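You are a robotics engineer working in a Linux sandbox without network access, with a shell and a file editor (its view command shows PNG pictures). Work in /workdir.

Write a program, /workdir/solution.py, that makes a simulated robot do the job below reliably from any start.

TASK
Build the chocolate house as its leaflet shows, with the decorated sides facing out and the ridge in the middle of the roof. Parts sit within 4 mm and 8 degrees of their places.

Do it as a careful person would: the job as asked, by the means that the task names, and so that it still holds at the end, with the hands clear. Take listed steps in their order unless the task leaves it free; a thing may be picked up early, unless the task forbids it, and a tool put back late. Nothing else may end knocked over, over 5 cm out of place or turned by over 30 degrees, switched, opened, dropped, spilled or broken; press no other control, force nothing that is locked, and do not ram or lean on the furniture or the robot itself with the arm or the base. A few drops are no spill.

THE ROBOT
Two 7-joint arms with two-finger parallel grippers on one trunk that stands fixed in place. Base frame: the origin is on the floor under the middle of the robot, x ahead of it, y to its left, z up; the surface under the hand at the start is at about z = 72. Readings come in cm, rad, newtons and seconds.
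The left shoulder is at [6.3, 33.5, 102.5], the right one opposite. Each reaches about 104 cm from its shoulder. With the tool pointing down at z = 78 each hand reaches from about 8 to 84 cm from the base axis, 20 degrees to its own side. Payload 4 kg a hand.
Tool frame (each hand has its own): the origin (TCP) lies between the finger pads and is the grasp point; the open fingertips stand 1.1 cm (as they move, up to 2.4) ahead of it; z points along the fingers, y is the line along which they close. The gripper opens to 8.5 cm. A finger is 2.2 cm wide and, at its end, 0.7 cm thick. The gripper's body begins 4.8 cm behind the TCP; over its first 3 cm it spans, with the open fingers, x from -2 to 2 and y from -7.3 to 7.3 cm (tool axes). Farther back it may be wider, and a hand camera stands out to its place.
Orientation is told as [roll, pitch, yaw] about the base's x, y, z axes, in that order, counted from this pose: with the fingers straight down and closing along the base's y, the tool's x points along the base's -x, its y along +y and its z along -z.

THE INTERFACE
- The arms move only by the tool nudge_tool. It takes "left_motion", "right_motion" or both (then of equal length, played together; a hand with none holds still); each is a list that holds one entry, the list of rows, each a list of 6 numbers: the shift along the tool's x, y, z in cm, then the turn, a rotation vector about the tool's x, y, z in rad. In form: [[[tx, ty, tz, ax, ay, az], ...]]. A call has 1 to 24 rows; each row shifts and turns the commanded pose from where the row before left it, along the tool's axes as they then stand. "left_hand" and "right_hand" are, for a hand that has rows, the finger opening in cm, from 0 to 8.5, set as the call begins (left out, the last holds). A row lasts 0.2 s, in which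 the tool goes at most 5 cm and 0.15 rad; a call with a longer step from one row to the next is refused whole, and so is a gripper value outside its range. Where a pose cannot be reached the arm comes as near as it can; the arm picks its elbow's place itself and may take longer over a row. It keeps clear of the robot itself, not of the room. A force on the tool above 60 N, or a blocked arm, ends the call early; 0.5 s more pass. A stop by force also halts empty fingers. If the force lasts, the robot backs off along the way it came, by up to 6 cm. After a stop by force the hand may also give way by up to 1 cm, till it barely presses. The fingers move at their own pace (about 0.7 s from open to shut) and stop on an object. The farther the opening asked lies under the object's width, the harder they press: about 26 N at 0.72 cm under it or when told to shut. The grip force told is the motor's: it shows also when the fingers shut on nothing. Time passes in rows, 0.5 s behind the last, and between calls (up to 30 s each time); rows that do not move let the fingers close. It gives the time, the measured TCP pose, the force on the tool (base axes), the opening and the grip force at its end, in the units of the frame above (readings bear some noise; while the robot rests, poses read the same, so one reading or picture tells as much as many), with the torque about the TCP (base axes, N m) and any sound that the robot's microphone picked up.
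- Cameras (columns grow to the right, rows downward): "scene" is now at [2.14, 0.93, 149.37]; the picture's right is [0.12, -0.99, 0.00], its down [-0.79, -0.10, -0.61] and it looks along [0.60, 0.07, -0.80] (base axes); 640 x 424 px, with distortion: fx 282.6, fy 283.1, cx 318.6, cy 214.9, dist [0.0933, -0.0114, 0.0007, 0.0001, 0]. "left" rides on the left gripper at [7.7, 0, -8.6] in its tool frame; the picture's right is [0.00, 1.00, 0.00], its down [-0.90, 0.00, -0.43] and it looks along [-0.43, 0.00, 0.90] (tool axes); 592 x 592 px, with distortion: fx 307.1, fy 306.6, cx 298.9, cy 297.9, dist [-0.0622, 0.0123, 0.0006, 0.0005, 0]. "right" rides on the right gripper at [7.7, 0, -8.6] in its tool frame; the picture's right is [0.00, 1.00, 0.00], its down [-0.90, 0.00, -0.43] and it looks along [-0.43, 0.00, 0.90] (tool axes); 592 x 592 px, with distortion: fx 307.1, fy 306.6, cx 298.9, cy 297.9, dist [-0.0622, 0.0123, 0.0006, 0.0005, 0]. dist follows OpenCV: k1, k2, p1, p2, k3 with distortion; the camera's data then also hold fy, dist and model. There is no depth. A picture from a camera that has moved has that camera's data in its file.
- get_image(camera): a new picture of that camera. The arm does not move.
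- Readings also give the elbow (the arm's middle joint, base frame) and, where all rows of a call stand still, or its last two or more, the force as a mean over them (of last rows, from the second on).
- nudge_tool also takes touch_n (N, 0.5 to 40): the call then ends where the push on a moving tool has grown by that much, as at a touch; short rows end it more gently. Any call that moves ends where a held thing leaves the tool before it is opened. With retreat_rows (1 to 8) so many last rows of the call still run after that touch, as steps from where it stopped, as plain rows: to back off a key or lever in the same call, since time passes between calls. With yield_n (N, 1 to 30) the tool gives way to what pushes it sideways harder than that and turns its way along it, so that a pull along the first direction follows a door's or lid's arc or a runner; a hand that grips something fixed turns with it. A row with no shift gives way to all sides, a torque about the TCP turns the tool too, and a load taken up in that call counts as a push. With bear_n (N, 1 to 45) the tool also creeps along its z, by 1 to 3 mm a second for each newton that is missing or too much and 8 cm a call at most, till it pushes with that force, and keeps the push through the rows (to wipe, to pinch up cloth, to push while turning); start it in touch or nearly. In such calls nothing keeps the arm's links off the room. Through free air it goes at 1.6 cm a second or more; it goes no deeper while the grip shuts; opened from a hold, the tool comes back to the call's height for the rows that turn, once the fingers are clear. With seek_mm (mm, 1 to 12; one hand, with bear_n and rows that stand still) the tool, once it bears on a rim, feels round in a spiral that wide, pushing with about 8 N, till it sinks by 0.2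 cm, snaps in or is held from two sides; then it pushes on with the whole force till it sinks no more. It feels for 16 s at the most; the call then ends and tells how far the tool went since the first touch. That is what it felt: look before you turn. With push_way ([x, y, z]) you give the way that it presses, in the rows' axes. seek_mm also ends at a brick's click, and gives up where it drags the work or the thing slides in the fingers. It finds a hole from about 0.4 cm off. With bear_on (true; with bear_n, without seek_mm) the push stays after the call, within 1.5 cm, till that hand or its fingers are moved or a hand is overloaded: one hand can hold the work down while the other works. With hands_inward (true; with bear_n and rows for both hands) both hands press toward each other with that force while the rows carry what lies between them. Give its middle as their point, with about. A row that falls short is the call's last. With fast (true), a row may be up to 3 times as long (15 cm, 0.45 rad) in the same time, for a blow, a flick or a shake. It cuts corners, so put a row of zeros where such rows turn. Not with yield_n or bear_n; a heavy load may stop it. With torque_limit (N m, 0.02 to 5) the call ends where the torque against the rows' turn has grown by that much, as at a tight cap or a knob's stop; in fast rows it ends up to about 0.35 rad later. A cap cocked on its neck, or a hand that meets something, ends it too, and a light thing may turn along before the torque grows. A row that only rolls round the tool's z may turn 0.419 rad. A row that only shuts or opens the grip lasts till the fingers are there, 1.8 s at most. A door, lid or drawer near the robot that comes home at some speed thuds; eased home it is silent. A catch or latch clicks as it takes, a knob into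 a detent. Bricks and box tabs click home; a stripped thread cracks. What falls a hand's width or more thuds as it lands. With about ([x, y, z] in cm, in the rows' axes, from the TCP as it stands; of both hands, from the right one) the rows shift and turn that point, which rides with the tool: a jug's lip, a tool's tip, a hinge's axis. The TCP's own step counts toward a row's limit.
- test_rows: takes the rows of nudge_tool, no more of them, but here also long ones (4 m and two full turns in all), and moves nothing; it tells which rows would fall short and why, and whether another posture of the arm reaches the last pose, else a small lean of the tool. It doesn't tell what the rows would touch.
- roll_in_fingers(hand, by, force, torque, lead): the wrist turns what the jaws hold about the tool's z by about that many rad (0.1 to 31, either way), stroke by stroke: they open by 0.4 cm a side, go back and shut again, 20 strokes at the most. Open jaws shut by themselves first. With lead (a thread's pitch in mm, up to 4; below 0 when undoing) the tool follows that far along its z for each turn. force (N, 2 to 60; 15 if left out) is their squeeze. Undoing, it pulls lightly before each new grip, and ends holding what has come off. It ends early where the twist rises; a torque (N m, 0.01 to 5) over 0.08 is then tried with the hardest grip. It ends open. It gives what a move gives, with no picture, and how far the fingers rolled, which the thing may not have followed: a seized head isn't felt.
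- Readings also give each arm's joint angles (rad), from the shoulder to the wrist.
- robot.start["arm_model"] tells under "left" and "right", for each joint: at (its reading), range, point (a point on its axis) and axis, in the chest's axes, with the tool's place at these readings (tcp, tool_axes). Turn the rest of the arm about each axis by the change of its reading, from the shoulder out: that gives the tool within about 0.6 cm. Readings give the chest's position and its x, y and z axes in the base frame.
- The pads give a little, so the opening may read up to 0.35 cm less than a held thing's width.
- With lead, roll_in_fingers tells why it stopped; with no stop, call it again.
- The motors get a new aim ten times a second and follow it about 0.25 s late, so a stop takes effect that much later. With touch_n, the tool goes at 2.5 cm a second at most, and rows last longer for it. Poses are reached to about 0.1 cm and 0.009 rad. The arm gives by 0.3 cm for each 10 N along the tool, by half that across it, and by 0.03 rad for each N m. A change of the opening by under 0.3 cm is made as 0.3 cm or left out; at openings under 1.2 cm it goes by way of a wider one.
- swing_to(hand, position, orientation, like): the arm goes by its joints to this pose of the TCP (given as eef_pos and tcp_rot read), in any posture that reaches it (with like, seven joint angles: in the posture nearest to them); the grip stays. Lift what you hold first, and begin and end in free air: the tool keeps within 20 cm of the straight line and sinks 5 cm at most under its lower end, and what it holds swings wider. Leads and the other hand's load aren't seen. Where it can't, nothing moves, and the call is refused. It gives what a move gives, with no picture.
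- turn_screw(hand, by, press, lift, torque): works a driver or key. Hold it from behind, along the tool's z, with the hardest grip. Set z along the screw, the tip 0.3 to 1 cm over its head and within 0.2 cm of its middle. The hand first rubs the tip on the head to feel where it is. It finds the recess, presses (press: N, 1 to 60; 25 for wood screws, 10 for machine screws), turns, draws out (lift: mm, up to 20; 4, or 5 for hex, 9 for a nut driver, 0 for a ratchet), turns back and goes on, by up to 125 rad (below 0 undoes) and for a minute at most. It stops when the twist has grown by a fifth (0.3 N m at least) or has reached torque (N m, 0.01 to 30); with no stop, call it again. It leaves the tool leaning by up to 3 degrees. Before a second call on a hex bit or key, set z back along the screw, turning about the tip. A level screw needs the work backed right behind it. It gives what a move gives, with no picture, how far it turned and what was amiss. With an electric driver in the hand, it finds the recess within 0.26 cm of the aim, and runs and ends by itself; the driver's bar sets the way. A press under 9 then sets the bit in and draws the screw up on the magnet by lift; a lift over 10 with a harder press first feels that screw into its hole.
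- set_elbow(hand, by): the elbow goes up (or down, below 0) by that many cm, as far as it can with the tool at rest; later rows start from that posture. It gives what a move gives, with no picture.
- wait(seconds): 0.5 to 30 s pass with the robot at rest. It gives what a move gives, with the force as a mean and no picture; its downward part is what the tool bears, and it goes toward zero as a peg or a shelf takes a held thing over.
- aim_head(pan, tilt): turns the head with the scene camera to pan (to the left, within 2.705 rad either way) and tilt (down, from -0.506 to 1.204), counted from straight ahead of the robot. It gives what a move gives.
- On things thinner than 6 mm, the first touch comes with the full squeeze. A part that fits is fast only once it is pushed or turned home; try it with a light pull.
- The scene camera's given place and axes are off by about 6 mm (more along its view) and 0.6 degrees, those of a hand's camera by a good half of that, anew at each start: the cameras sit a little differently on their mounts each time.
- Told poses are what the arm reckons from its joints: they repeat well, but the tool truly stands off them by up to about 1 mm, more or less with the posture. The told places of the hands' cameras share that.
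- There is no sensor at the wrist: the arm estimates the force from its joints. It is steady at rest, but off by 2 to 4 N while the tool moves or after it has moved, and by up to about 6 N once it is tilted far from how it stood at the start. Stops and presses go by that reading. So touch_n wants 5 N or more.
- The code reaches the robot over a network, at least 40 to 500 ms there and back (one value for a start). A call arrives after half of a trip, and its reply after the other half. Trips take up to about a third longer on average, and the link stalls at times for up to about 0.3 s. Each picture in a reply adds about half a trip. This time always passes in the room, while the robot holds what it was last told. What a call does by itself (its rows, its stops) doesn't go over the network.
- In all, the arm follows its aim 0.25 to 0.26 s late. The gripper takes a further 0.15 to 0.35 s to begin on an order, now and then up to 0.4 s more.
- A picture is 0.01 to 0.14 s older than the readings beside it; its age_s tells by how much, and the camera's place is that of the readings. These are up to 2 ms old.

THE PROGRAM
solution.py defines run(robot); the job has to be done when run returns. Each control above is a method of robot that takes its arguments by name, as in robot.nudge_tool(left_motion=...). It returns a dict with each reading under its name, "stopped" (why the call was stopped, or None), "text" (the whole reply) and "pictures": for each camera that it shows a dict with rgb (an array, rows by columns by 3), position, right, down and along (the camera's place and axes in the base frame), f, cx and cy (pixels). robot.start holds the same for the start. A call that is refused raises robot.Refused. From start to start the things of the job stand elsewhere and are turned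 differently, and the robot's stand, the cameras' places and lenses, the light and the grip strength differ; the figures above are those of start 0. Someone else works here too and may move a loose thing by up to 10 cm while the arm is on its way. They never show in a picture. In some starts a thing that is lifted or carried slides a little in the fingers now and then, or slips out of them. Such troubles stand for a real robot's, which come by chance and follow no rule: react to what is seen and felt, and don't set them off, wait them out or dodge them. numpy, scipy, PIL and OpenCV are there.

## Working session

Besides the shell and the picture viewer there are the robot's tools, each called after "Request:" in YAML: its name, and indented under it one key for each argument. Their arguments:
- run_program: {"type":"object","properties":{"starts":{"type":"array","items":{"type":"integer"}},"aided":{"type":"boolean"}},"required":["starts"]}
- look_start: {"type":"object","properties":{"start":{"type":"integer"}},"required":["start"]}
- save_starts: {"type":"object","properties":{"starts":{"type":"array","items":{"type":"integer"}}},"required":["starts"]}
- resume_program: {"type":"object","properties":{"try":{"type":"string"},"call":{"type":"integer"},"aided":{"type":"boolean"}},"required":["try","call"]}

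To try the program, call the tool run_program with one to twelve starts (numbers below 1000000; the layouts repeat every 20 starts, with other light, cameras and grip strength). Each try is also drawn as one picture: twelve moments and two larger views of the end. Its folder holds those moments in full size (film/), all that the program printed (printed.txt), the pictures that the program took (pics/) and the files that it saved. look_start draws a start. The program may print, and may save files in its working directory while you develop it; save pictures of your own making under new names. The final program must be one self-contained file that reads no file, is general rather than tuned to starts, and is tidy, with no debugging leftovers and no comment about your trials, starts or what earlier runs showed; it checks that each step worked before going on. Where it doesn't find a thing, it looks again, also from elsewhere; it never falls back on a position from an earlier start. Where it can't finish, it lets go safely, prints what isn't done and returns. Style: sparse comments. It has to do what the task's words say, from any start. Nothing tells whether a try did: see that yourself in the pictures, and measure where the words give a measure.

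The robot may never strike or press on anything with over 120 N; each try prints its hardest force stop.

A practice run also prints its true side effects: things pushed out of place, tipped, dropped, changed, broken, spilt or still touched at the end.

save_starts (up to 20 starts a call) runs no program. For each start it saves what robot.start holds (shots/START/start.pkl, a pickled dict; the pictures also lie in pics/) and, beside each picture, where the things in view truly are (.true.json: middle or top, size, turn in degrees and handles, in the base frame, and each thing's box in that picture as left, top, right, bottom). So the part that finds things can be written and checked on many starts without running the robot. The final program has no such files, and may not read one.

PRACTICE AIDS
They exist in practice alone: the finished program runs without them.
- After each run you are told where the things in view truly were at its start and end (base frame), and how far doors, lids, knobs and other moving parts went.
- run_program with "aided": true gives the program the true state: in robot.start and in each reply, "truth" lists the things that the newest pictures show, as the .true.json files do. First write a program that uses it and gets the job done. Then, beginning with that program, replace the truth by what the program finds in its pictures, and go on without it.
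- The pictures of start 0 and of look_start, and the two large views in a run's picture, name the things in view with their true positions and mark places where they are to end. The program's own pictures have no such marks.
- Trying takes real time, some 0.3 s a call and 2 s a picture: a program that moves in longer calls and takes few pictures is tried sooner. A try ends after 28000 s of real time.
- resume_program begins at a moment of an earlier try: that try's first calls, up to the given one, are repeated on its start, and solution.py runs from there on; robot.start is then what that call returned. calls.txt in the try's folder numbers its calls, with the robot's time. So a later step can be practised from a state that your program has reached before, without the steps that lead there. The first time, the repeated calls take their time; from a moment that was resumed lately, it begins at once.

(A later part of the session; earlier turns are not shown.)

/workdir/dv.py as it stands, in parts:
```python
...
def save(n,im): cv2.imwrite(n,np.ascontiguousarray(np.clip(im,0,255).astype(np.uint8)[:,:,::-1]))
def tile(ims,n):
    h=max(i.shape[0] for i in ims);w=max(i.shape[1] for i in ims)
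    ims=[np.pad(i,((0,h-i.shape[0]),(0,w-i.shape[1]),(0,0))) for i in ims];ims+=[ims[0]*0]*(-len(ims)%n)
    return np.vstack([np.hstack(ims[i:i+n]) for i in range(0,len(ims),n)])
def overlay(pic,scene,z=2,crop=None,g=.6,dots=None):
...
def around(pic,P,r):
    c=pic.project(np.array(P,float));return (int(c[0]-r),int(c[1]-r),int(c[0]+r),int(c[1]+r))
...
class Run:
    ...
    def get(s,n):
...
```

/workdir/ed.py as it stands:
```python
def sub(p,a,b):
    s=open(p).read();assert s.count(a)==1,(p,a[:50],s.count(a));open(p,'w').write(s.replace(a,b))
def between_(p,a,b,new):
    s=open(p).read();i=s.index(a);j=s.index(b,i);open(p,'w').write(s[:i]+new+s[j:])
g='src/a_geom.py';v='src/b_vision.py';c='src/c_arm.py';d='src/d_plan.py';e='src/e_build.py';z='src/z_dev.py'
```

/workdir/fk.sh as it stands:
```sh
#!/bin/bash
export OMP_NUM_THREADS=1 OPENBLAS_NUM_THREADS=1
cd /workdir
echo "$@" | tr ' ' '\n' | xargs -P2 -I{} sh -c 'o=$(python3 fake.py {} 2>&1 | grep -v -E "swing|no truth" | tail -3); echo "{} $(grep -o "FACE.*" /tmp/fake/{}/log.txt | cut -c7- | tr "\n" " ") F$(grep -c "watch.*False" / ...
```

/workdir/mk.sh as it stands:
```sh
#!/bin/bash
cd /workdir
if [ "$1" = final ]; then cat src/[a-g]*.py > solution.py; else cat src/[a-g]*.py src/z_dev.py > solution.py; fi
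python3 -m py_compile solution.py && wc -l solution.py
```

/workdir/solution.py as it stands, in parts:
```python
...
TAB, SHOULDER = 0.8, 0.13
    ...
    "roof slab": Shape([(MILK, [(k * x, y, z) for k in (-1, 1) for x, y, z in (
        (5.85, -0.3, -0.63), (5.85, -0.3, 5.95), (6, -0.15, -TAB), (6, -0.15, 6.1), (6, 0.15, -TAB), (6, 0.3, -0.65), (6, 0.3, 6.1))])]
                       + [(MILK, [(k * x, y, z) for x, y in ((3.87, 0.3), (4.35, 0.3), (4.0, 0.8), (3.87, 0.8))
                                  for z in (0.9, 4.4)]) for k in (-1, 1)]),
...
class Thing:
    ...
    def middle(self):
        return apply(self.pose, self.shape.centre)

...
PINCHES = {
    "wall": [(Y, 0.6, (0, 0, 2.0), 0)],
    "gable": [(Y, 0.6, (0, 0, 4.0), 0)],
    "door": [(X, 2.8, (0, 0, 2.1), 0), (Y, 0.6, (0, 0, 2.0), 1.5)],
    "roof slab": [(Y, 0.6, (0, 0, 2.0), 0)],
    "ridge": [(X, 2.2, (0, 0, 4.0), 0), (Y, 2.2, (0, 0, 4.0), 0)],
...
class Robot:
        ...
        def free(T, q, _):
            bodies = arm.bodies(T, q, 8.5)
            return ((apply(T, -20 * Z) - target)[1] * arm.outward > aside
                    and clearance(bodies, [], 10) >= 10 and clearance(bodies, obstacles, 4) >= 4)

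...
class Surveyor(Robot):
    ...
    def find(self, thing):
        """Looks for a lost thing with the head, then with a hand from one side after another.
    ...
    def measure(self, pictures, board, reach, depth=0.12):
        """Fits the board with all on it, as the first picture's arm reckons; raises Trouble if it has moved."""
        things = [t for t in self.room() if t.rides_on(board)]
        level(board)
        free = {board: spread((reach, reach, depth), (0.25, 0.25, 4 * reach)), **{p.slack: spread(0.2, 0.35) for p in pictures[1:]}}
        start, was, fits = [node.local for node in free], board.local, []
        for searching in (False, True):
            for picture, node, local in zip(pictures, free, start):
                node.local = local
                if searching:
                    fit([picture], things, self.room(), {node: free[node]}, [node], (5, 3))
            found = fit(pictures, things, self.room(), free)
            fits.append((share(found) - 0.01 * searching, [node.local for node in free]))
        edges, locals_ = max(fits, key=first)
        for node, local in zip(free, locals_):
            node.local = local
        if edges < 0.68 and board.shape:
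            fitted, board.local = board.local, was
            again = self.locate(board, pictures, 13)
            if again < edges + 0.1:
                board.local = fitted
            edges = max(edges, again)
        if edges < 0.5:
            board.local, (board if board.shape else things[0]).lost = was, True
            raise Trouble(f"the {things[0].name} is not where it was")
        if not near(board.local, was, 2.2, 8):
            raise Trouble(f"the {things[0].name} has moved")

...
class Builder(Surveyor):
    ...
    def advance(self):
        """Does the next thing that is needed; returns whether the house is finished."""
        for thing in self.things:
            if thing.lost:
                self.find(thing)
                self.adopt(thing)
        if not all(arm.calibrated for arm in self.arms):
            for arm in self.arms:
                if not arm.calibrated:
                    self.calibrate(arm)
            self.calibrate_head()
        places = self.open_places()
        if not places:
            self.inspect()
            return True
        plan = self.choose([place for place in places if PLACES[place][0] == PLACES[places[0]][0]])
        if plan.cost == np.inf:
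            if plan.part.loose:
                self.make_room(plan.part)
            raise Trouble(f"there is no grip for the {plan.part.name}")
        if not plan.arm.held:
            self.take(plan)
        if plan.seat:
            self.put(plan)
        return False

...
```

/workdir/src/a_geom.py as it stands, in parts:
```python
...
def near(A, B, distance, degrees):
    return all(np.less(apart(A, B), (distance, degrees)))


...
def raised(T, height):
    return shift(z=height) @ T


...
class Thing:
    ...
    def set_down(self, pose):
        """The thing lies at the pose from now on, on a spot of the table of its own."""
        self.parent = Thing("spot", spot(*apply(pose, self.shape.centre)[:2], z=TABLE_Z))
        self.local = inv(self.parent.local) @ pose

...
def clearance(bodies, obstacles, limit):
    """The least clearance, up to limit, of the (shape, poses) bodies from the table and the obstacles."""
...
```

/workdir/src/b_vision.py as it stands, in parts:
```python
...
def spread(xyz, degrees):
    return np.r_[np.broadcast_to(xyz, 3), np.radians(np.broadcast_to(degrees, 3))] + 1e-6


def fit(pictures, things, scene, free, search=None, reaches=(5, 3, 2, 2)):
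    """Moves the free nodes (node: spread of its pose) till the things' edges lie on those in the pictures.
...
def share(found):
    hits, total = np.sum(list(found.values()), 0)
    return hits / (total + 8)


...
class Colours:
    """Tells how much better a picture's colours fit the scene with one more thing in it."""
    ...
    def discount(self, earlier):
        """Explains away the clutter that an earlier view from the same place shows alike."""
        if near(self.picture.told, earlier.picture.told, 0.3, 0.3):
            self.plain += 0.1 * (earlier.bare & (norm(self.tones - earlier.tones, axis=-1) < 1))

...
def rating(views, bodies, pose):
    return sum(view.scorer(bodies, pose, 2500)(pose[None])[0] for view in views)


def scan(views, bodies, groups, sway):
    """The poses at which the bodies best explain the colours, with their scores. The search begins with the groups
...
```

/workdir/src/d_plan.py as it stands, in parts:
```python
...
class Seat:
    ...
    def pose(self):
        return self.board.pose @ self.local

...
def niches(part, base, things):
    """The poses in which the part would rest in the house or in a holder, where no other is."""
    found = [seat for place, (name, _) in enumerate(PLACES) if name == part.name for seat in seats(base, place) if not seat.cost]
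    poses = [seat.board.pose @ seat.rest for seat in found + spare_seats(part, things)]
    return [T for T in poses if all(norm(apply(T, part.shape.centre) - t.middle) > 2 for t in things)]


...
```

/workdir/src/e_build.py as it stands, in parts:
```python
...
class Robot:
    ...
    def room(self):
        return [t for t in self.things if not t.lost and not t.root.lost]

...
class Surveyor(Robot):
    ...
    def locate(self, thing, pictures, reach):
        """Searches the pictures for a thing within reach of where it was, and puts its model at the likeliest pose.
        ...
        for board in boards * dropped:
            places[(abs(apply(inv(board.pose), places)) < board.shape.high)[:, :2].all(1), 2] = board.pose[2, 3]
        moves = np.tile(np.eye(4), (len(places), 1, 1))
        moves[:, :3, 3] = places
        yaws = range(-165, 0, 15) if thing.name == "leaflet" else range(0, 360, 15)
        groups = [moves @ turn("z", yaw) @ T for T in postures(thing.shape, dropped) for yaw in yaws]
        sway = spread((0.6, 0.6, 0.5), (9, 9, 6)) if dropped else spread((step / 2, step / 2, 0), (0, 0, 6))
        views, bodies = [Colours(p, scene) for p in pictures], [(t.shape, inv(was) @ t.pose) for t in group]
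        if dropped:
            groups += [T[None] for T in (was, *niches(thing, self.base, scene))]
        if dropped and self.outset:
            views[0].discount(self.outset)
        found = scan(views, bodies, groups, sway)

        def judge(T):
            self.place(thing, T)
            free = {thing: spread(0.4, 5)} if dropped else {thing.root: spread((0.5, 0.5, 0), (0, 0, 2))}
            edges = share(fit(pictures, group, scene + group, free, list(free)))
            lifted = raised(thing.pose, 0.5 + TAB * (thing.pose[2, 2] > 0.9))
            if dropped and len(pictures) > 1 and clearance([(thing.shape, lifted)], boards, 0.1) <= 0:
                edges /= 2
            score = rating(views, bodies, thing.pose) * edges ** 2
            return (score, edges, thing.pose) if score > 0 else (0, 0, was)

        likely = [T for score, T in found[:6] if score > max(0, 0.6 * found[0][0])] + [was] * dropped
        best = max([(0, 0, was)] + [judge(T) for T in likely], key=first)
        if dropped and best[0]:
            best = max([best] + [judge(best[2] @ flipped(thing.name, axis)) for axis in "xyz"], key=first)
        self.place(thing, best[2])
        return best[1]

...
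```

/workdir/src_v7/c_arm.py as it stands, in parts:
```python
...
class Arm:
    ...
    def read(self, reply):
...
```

```bash
cd /workdir; sed -n 222,372p src/b_vision.py
```

```text
def coarse_search(edges, J, active):
    """The linearised pose change, within about three spreads, that puts most points on edges."""
    if not len(J):
        return np.zeros(J.shape[1])
    reach = int(np.clip(3 * np.percentile(norm(J[:, active], axis=1), 90), 6, 60))
    S = np.vstack([e.strength(reach) for e in edges])
    pick = np.linspace(0, len(J) - 1, min(len(J), 400)).astype(int)
    S, J = (S / (S + 10))[pick], J[pick]
    rng = np.random.default_rng(0)
    tries, width, blur = np.zeros((1, J.shape[1])), 1.4, reach / 10
    for count in (4000, 1500, 1500, 1000, 1000, 600):
        field = gaussian_filter1d(S, max(blur, 0.7) / Edges.STEP, axis=1)
        field = np.pad(field - field.mean(1, keepdims=True), ((0, 0), (1, 1)))
        tries = np.vstack([tries, tries[rng.integers(len(tries), size=count)]
                           + rng.normal(size=(count, J.shape[1])) * width * active])
        k = np.rint((tries @ J.T + reach) / Edges.STEP + 1).astype(int).clip(0, field.shape[1] - 1)
        score = field[np.arange(len(J)), k].mean(1) - 0.001 * (tries ** 2).sum(1)
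        tries = tries[np.argsort(-score)[:max(5, count // 100)]]
        width, blur = min(width * 0.55, 0.4), blur * 0.6
    return tries[0]


def grooves_in_front(pictures, slab, scene):
    """Whether the pictures show the slab's grooves on its model's front, and a smooth middle on its back."""
    x, z = np.meshgrid(np.add.outer((-2, 0, 2), np.linspace(-0.7, 0.7, 15)), np.linspace(0, 5.3, 18))
    vote = 0
    for picture in pictures:
        eye = picture.pose[:3, 3]
        facing = unit(apply(inv(slab.pose), eye) - slab.shape.centre)[1]
        P = apply(slab.pose, np.stack([x, np.full_like(x, 0.3 * np.sign(facing)), z], -1))
        pixels = picture.project(P)
        seen = (picture.meets(scene, picture.rays(pixels))[0].reshape(x.shape) == scene.index(slab)) & picture.shows(pixels)
        light = np.log(picture.sample(pixels).clip(0).mean(2) + 15).reshape(18, 3, 15)
        dips = light - np.linspace(light[..., 0], light[..., -1], 15, axis=-1)
        for k, rows in enumerate(seen.reshape(18, 3, 15).all(2).T):
            if rows.sum() > 3:
                vote -= facing * rows.mean() * np.clip(np.log(np.ptp(np.median(dips[rows, k], 0)) / 0.09 + 1e-6), -1, 1)
    return vote >= 0


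def tone(rgb):
    """Brightness and two hues of the colours, in units of their usual scatter."""
    r, g, b = np.moveaxis(np.log(np.maximum(rgb, 0) + 20), -1, 0)
    return np.stack([(r + g) / 0.36, (r - g) / 0.045, (g - b) / 0.17], -1)


def likelihood(tones, material, normal):
    """How likely the tones are for the material, which may lie in shadow, mirror the lamps or be too dark for the camera."""
    shadow, total = 0.3 * (tone(LIT) - tone(SHADED))[material], 0
    stretch = 1 + (shadow ** 2).sum(-1)
    for weight, gloss in ((0.04, 0), (0.015, 0.012), (0.01, 0.04), (0.012, -0.002)):
        off = tones - tone(255 * ((shaded(material, normal) / 255) ** 2.2 + gloss).clip(0) ** (1 / 2.2))
        total = total + weight / (1 + ((off ** 2).sum(-1) - (off * shadow).sum(-1) ** 2 / stretch) / 5) ** 4
    return total / np.sqrt(stretch)


class Colours:
    """Tells how much better a picture's colours fit the scene with one more thing in it."""

    def __init__(self, picture, scene):
        self.picture, self.eye = picture, picture.pose[:3, 3]
        rgb = cv2.GaussianBlur(picture.rgb, (0, 0), 0.7)
        rows, columns = np.indices(rgb.shape[:2])
        grid = np.stack([columns, rows], -1)[::3, ::3] + 1.0
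        _, self.depth, material, normal = (a.reshape(*grid.shape[:2], *a.shape[1:])[rows // 3, columns // 3]
                                           for a in picture.meets(scene, picture.rays(grid)))
        self.bare = material == TABLE
        table = self.bare & (norm((tone(rgb) - tone(LIT[TABLE])) / (3.5, 2, 2), axis=-1) < 1)
        if table.sum() > 200:
            rgb = rgb * (LIT[TABLE] / np.median(rgb[table], 0))[[0, 1, 1]]
        self.tones = tone(rgb)
        cells = tuple(np.moveaxis((self.tones - self.tones.min((0, 1))).astype(int), -1, 0))
        counts = np.zeros([c.max() + 1 for c in cells])
        np.add.at(counts, cells, 1 / rows.size)
        glare = self.bare * np.clip((rgb[..., 1] - 195) / 30, 0, 1)
        self.foreign = self.bare & ~table & (glare < 0.5)
        self.plain = (0.3 * gaussian_filter(counts, 0.7)[cells] + 0.0005 + 0.02 * glare + 0.015 * (material == PAPER)
                      + 0.7 * likelihood(self.tones, material, normal) * (material < ROBOT))
        self.gains, self.known = np.zeros((len(LIT), 3, *rows.shape), np.float32), set()

    def strange(self, P):
        """Whether clutter or the floor shows under the points, in place of the table or the known things."""
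        pixels = np.rint(self.picture.project(P * (1, 1, 0) + TABLE_Z * Z)).astype(int)
        return not self.picture.shows(pixels).all() or self.foreign[pixels[:, 1], pixels[:, 0]].mean() > 0.2

    def discount(self, earlier):
        """Explains away the clutter that an earlier view from the same place shows alike."""
        if near(self.picture.told, earlier.picture.told, 0.3, 0.3):
            self.plain += 0.1 * (earlier.bare & (norm(self.tones - earlier.tones, axis=-1) < 1))

    def scorer(self, bodies, pose, count):
        """A function that rates poses, near the given one, of the (shape, local pose) bodies."""
        corners = np.vstack([apply(pose @ T, shape.corners) for shape, T in bodies]) - self.eye
        ahead = unit(corners.mean(0))
        axes = np.linalg.svd(corners - np.outer(corners @ ahead, ahead), False)[2][:2]
        flat = corners @ axes.T / np.maximum(corners @ ahead, 3)[:, None]
        cell = np.sqrt(np.ptp(flat, axis=0).prod() / count)
        grid = np.stack(np.meshgrid(*(np.arange(a + cell / 2, b + cell / 2, cell) for a, b in zip(flat.min(0), flat.max(0)))), -1)
        rays = unit(ahead + grid.reshape(-1, 2) @ axes)
        hits = trace([(shape, pose @ T) for shape, T in bodies], self.eye, rays)
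        rays, _, depth, material, normal = (a[hits[0] >= 0] for a in (rays, *hits))
        points, facing = apply(inv(pose), self.eye + rays * depth[:, None]), normal @ pose[:3, :3]
        area = (cell * depth) ** 2 / np.maximum(0.15, -(rays * normal).sum(1))
        for kind, up in product(set(material) - self.known, range(3)):
            self.gains[kind, up] = np.log(0.12 + 0.88 * likelihood(self.tones, kind, up / 2 * Z) / self.plain).clip(None, 2.5)
        self.known.update(material)

        def score(poses):
            turned = poses[:, :3, :3].transpose(0, 2, 1)
            P, N = points @ turned + poses[:, None, :3, 3], facing @ turned
            pixels, distance = self.picture.project(P), norm(P - self.eye, axis=2)
            shown = self.picture.shows(pixels, 0)
            at = tuple(np.moveaxis(np.rint(pixels * shown[..., None]).astype(int)[..., ::-1], -1, 0))
            weight = area * np.maximum(0, ((self.eye - P) * N).sum(2)) / distance * (shown & (distance < self.depth[at] + 0.6))
            gain = self.gains[(material, np.rint(2 * N[..., 2].clip(0, 1)).astype(int), *at)]
            return (weight * gain * ((self.eye[2] - TABLE_Z) / distance) ** 2).sum(1)

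        return score


def rating(views, bodies, pose):
    return sum(view.scorer(bodies, pose, 2500)(pose[None])[0] for view in views)


def scan(views, bodies, groups, sway):
    """The poses at which the bodies best explain the colours, with their scores. The search begins with the groups
    of like-turned poses and then lets the best of them sway by about so much."""
    def rate(pose, count):
        scorers = [view.scorer(bodies, pose, count) for view in views]
        return lambda poses: sum(score(poses) for score in scorers)

    found = []
    for poses in groups:
        scores = rate(poses[len(poses) // 2], 120)(poses)
        found += [(scores[k], poses[k]) for k in np.argsort(-scores)[:12]]
    centre, best, rng = bodies[0][0].centre, [], np.random.default_rng(0)
    for _, T in sorted(found, key=lambda f: -f[0]):
        if len(best) < 10 and not any(near(T @ shift(*centre), B @ shift(*centre), 4, 40) for B in best):
            best.append(T)
    found = []
    for T in best:
        for count, width in ((300, 1), (300, 0.7), (800, 0.4), (1500, 0.2)):
            score = rate(T, count)
            for _ in range(3):
                pivot = shift(*apply(T, centre))
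                tries = np.array([T] + [pivot @ twist(v) @ inv(pivot) @ T for v in rng.normal(size=(40, 6)) * sway * width])
                scores = score(tries)
                T = tries[scores.argmax()]
        found.append((scores.max(), T))
    return sorted(found, key=lambda f: -f[0])
```

```bash
cd /workdir; cat > e1.py <<'E'
from ed import *
sub(e,'''        if dropped:
            groups += [T[None] for T in (was, *niches(thing, self.base, scene))]
        if dropped and self.outset:
            views[0].discount(self.outset)
        found = scan(views, bodies, groups, sway)
''','''        rests = [was, *niches(thing, self.base, scene)] if dropped else []
        if dropped and self.outset:
            views[0].discount(self.outset)
        found = scan(views, bodies, groups + [T[None] for T in rests], sway)
''')
sub(e,'''        likely = [T for score, T in found[:6] if score > max(0, 0.6 * found[0][0])] + [was] * dropped
''','''        likely = [T for score, T in found[:6] if score > max(0, 0.6 * found[0][0])]
        likely += [T for T in rests if near(raised(T, (was - T)[2, 3]), was, 3, 30)]
''')
E
python3 e1.py; cat > g39.py <<'E'
exec(open('dv.py').read())
r=Run('032_start71')
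for n in (541,554,577,590,600,612):
    k=r.get(n);b,t=k['b'],k['thing'];b.outset=None;w=t.middle
    e=b.locate(t,k['pictures'],k['reach']);print(n,len(k['pictures']),w,'->','%.2f'%e,t.middle,t.pose[:3,2])
E
OMP_NUM_THREADS=1 python3 g39.py
```

```text
541 1 [54.39  5.11 76.  ] -> 0.69 [45.63  3.69 74.92] [ 0.25 -0.85  0.47]
554 1 [45.63  3.69 74.92] -> 0.51 [51.07  9.92 75.52] [ 0.49 -0.71  0.5 ]
577 3 [54.39  5.11 76.  ] -> 0.19 [48.9  10.51 73.9 ] [ 0.51 -0.81  0.28]
590 3 [54.39  5.11 76.  ] -> 0.13 [39.38  1.85 72.32] [-0.98 -0.11 -0.19]
600 3 [54.39  5.11 76.  ] -> 0.24 [45.36  5.2  73.91] [ 0.94 -0.21 -0.28]
612 1 [54.39  5.11 76.  ] -> 0.67 [45.56  3.91 73.1 ] [ 0.47 -0.87  0.13]
```

```bash
cd /workdir; cat > g39.py <<'E'
exec(open('dv.py').read())
r=Run('032_start71');ims=[]
for n in (541,577,590,600):
    k=r.get(n);b,t=k['b'],k['thing'];P=k['pictures'];scene=[x for x in b.room() if x is not t]
    N=niches(t,b.base,scene);print(n,[T[:3,3] for T in N],[(x.name,x.middle) for x in scene if x.name in('roof slab','ridge')])
    views=[Colours(p,scene) for p in P];t.set_down(N[0]);free={t:spread(.4,5)}
    e=share(fit(P,[t],scene+[t],free,[t]));print('  edges %.2f'%e,t.middle,[rating([v],[(t.shape,np.eye(4))],t.pose).round(1) for v in views],clearance([(t.shape,raised(t.pose,1.3))],[b.base],.1))
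    if n in(541,577): ims+=[overlay(p,scene+[t],2,around(p,t.middle,100)) for p in P]
save('v/a.png',tile(ims,4))
E
OMP_NUM_THREADS=1 python3 g39.py
```

```text
541 [array([53.96,  4.9 , 73.32]), array([47.34, 33.75, 73.56]), array([47.34, 33.75, 73.56]), array([53.82, 34.24, 73.56]), array([53.82, 34.24, 73.56]), array([ 44.9 , -18.71,  73.56]), array([ 44.9 , -18.71,  73.56]), array([ 51.89, -18.41,  73.57]), array([ 51.89, -18.41,  73.57])] [('roof slab', array([48.83,  3.49, 80.47])), ('roof slab', array([52.33, 12.31, 76.45]))]
  edges 0.70 [54.45  5.22 77.82] [np.float64(-15.9)] 0.1
577 [array([53.96,  4.9 , 73.32]), array([47.34, 33.75, 73.56]), array([47.34, 33.75, 73.56]), array([53.82, 34.24, 73.56]), array([53.82, 34.24, 73.56]), array([ 44.9 , -18.71,  73.56]), array([ 44.9 , -18.71,  73.56]), array([ 51.89, -18.41,  73.57]), array([ 51.89, -18.41,  73.57])] [('roof slab', array([48.83,  3.49, 80.47])), ('roof slab', array([52.33, 12.31, 76.45]))]
  edges 0.72 [54.44  5.09 77.98] [np.float64(-29.5), np.float64(-17.9), np.float64(-24.1)] 0.1
590 [array([53.96,  4.9 , 73.32]), array([47.34, 33.75, 73.56]), array([47.34, 33.75, 73.56]), array([53.82, 34.24, 73.56]), array([53.82, 34.24, 73.56]), array([ 44.9 , -18.71,  73.56]), array([ 44.9 , -18.71,  73.56]), array([ 51.89, -18.41,  73.57]), array([ 51.89, -18.41,  73.57])] [('roof slab', array([48.83,  3.49, 80.47])), ('roof slab', array([52.33, 12.31, 76.45]))]
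  edges 0.73 [54.5   5.08 78.17] [np.float64(-18.7), np.float64(-29.6), np.float64(-6.3)] 0.1
600 [array([53.96,  4.9 , 73.32]), array([47.34, 33.75, 73.56]), array([47.34, 33.75, 73.56]), array([53.82, 34.24, 73.56]), array([53.82, 34.24, 73.56]), array([ 44.9 , -18.71,  73.56]), array([ 44.9 , -18.71,  73.56]), array([ 51.89, -18.41,  73.57]), array([ 51.89, -18.41,  73.57])] [('roof slab', array([48.83,  3.49, 80.47])), ('roof slab', array([52.33, 12.31, 76.45]))]
  edges 0.69 [54.43  5.15 77.9 ] [np.float64(-22.6), np.float64(-5.2), np.float64(-17.6)] 0.1
```

View /workdir/v/a.png

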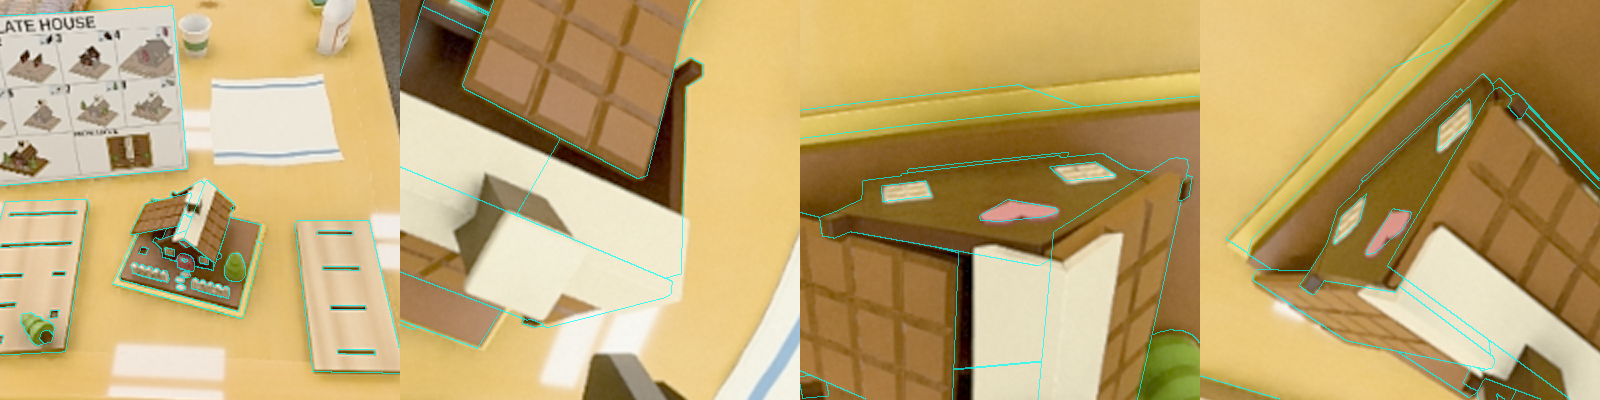

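```bash
cd /workdir; cat > e1.py <<'E'
from ed import *
sub(e,'''        for thing in self.things:
            if thing.lost:
                self.find(thing)
''','''        for thing in sorted(self.things, key=lambda t: -t.middle[2] if t.name in PINCHES else -np.inf):
            if thing.lost:
                self.find(thing)
''')
E
python3 e1.py; ./mk.sh; time ./fk.sh 14 16; ./mk.sh final; awk 'length>132' solution.py | wc -l; python3 -m pyflakes solution.py 2>&1 | head
```

```text
2169 solution.py
14 .86 .77 .63 .50 .79 .96 .62 .73 .78 .71 .21 .39  F0 DEV built 12 calls 376 pics 146 sim 0s real 42s cpu 42s
16 .88 .78 .61 .74 .79 .90 .64 .67 .30 .49 .69 .86  F1 DEV built 12 calls 374 pics 145 sim 0s real 54s cpu 54s
2003 solution.py
1
python3.13: No module named pyflakes
real	0m54.535s
user	1m36.519s
sys	0m0.214s
```

```bash
cd /workdir; awk 'length>130 {print FILENAME": "FNR": "length}' src/[a-e]*.py; python3 - <<'E'
import ast,re,collections
s=open('/workdir/solution.py').read();t=ast.parse(s)
w=collections.Counter(re.findall(r'\w+',s))
names=set()
for n in ast.walk(t):
    if isinstance(n,(ast.FunctionDef,ast.ClassDef)):names.add(n.name)
    elif isinstance(n,ast.Name) and isinstance(n.ctx,ast.Store):names.add(n.id)
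    elif isinstance(n,ast.Attribute) and isinstance(n.ctx,ast.Store):names.add(n.attr)
    elif isinstance(n,ast.alias):names.add(n.asname or n.name)
print([n for n in names if w[n]<2])
E
sed -n 1,30p solution.py; grep -n -i -E "start [0-9]|trial|earlier run|debug|print\(" solution.py
```

```text
src/a_geom.py: 225: 135
src/e_build.py: 231: 132
['run']
"""Builds the chocolate house: finds the parts by fitting their models to the camera pictures,
plans a grip and a way for each, and sets it into its place. Lengths are in cm."""
from collections import Counter
from contextlib import suppress
from copy import copy
from functools import lru_cache
from itertools import islice, product

import cv2
import numpy as np
from numpy.linalg import inv, norm
from scipy.linalg import eigh
from scipy.ndimage import gaussian_filter, gaussian_filter1d
from scipy.optimize import least_squares
from scipy.spatial import ConvexHull
from scipy.spatial.transform import Rotation as Rot

TABLE_Z = 72.0
TAB, SHOULDER = 0.8, 0.13
X, Y, Z = np.eye(3)
DOWN = np.diag([-1.0, 1.0, -1.0])


class Trouble(Exception):
    """A step did not work and has to be tried anew."""


class Stuck(Exception):
    """The job cannot be finished."""

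2001:        print(f"Not finished: {cause}. Not in place: {', '.join(missing) or 'none that is known'}.")
```

```bash
cd /workdir; cat > e1.py <<'E'
from ed import *
sub(g,'''(6, -0.15, 6.1), (6, 0.15, -TAB), (6, 0.3, -0.65), (6, 0.3, 6.1))])]''','''(6, -0.15, 6.1),
        (6, 0.15, -TAB), (6, 0.3, -0.65), (6, 0.3, 6.1))])]''')
sub(e,'''        free = {board: spread((reach, reach, depth), (0.25, 0.25, 4 * reach)), **{p.slack: spread(0.2, 0.35) for p in pictures[1:]}}
''','''        free = {board: spread((reach, reach, depth), (0.25, 0.25, 4 * reach))}
        free.update((p.slack, spread(0.2, 0.35)) for p in pictures[1:])
''')
E
python3 e1.py; ./mk.sh final; cp solution.py final_v8.py; cp -r src src_v8; cat m1.py | tail -30 | cut -c1-200
```

```text
2005 solution.py
from dv import *
D={400:"b 65.7 6.3 72.8 -97;g 63.0 6.6 78 -97;g 72.3 5.4 78 83;w 67.1 1.8 75.6 -7;d 61.8 6.7 75.3 -97;t 62.1 -1.6 76.4 -97;t 64.1 14.8 76.4 -7;f 59.5 12.3 74.7 -97;f 58.2 2.0 74.7 83;s 68.0 8.6 80.7 1
421:"b 49.7 3.3 72.8 -96;g 56.4 2.6 78 84;g 47.0 3.5 78 -95;w 51.3 -1.1 75.6 -6;d 45.9 3.6 75.3 -96;t 46.3 -4.7 76.4 174;t 47.9 11.7 76.4 -5;f 42.3 -1.3 74.7 84;f 43.3 9.1 74.7 84;s 52.0 5.6 80.7 174;
442:"b 49.0 3.6 72.8 108;g 51.6 4.5 78 108;g 42.7 1.6 78 -72;w 48.4 -0.9 75.6 18;t 54.1 -3.3 76.4 -162;t 48.9 12.3 76.4 18;f 53.9 10.7 74.7 108;f 57.2 0.9 74.7 -72;s 46.2 5.4 80.7 -162;s 48.0 0.6 80.7
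463:"b 48.9 -4.9 72.8 -90;g 46.2 -4.9 78 -90;g 55.6 -4.9 78 90;w 50.9 -9.1 75.6 0;w 50.9 -0.7 75.6 -180;d 45.0 -5.0 75.3 -89;t 46.3 -13.1 76.4 -179;t 46.2 3.3 76.4 0;f 42.0 -10.2 74.7 91;f 41.9 0.2 74
492:"b 60.2 3.8 72.8 -103;g 66.7 2.3 78 77;g 57.6 4.4 78 -103;w 61.2 -0.8 75.6 -13;d 56.5 4.6 75.3 -102;t 55.8 -3.7 76.4 -103;t 59.4 12.4 76.4 -13;f 52.3 0.2 74.7 -103;f 54.6 10.3 74.7 -103;s 61.6 0.8
514:"b 58.3 -5.9 72.8 115;g 60.8 -4.7 78 115;g 52.3 -8.8 78 -65;w 58.3 -10.5 75.6 25;w 54.8 -2.9 75.6 -154;d 61.8 -4.2 75.3 115;t 64.2 -12.2 76.4 -65;t 57.1 2.6 76.4 25;f 66.8 -7.6 74.7 -65;f 62.3 1.7
535:"b 62.5 -4.3 72.8 5;g 61.9 2.3 78 -175;g 62.7 -7.0 78 5;w 66.6 -2.0 75.6 95;w 58.2 -2.7 75.6 -85;t 70.9 -6.2 76.4 95;t 54.6 -7.5 76.4 95;f 57.9 -11.6 74.7 -175;f 68.3 -10.8 74.7 4;s 64.9 -2.2 80.7
556:"b 54.0 -13.7 72.8 89;g 47.3 -13.7 78 -91;g 56.7 -13.8 78 90;w 51.9 -17.9 75.6 -1;w 52.0 -9.5 75.6 179;d 57.8 -13.7 75.3 89;t 56.5 -22.0 76.4 -91;t 56.6 -5.5 76.4 0;f 60.8 -19.0 74.7 90;f 60.9 -8.
577:"b 50.7 -2.8 72.8 -99;g 57.3 -3.8 78 81;g 48.0 -2.3 78 -99;w 52.0 -7.2 75.6 -9;d 46.9 -2.1 75.3 -99;t 46.8 -10.4 76.4 171;t 49.5 5.8 76.4 -10;f 44.7 3.5 74.7 -99;f 43.0 -6.8 74.7 81;s 53.1 -0.5 80
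598:"b 48.8 0.1 72.8 -77;g 55.3 1.6 78 103;g 46.2 -0.5 78 -77;w 51.7 -3.5 75.6 13;d 45.0 -0.7 75.3 -77;t 48.1 -8.4 76.4 -167;t 44.4 7.6 76.4 13;f 43.2 -6.5 74.7 103;f 40.9 3.7 74.7 103;s 50.1 3.1 80.7
N=dict(g='gable',w='wall',d='door',t='tree',f='fence',s='roof slab',r='ridge')
for s,t in D.items():
    L=[(x.split()[0],np.array(x.split()[1:],float)) for x in t.split(';')]
    B=spot(*L[0][1][:2],L[0][1][3],73.6);out=[]
    for n,v in L[1:]:
        n=N[n];dist,T=min(((norm(apply(B@T,SHAPES[n].centre)-v[:3]),B@T) for m,T in PLACES if m==n),key=first)
        per={'tree':90,'fence':180,'ridge':180}.get(n,360)
        a=(np.degrees(np.arctan2(T[1,0],T[0,0]))-v[3]+per/2)%per-per/2;out.append((dist,abs(a),n))
    print(s,len(out),'parts; worst %.2f cm (%s), %.0f deg'%(max(out)[0],max(out)[2],max(o[1] for o in out)))
```

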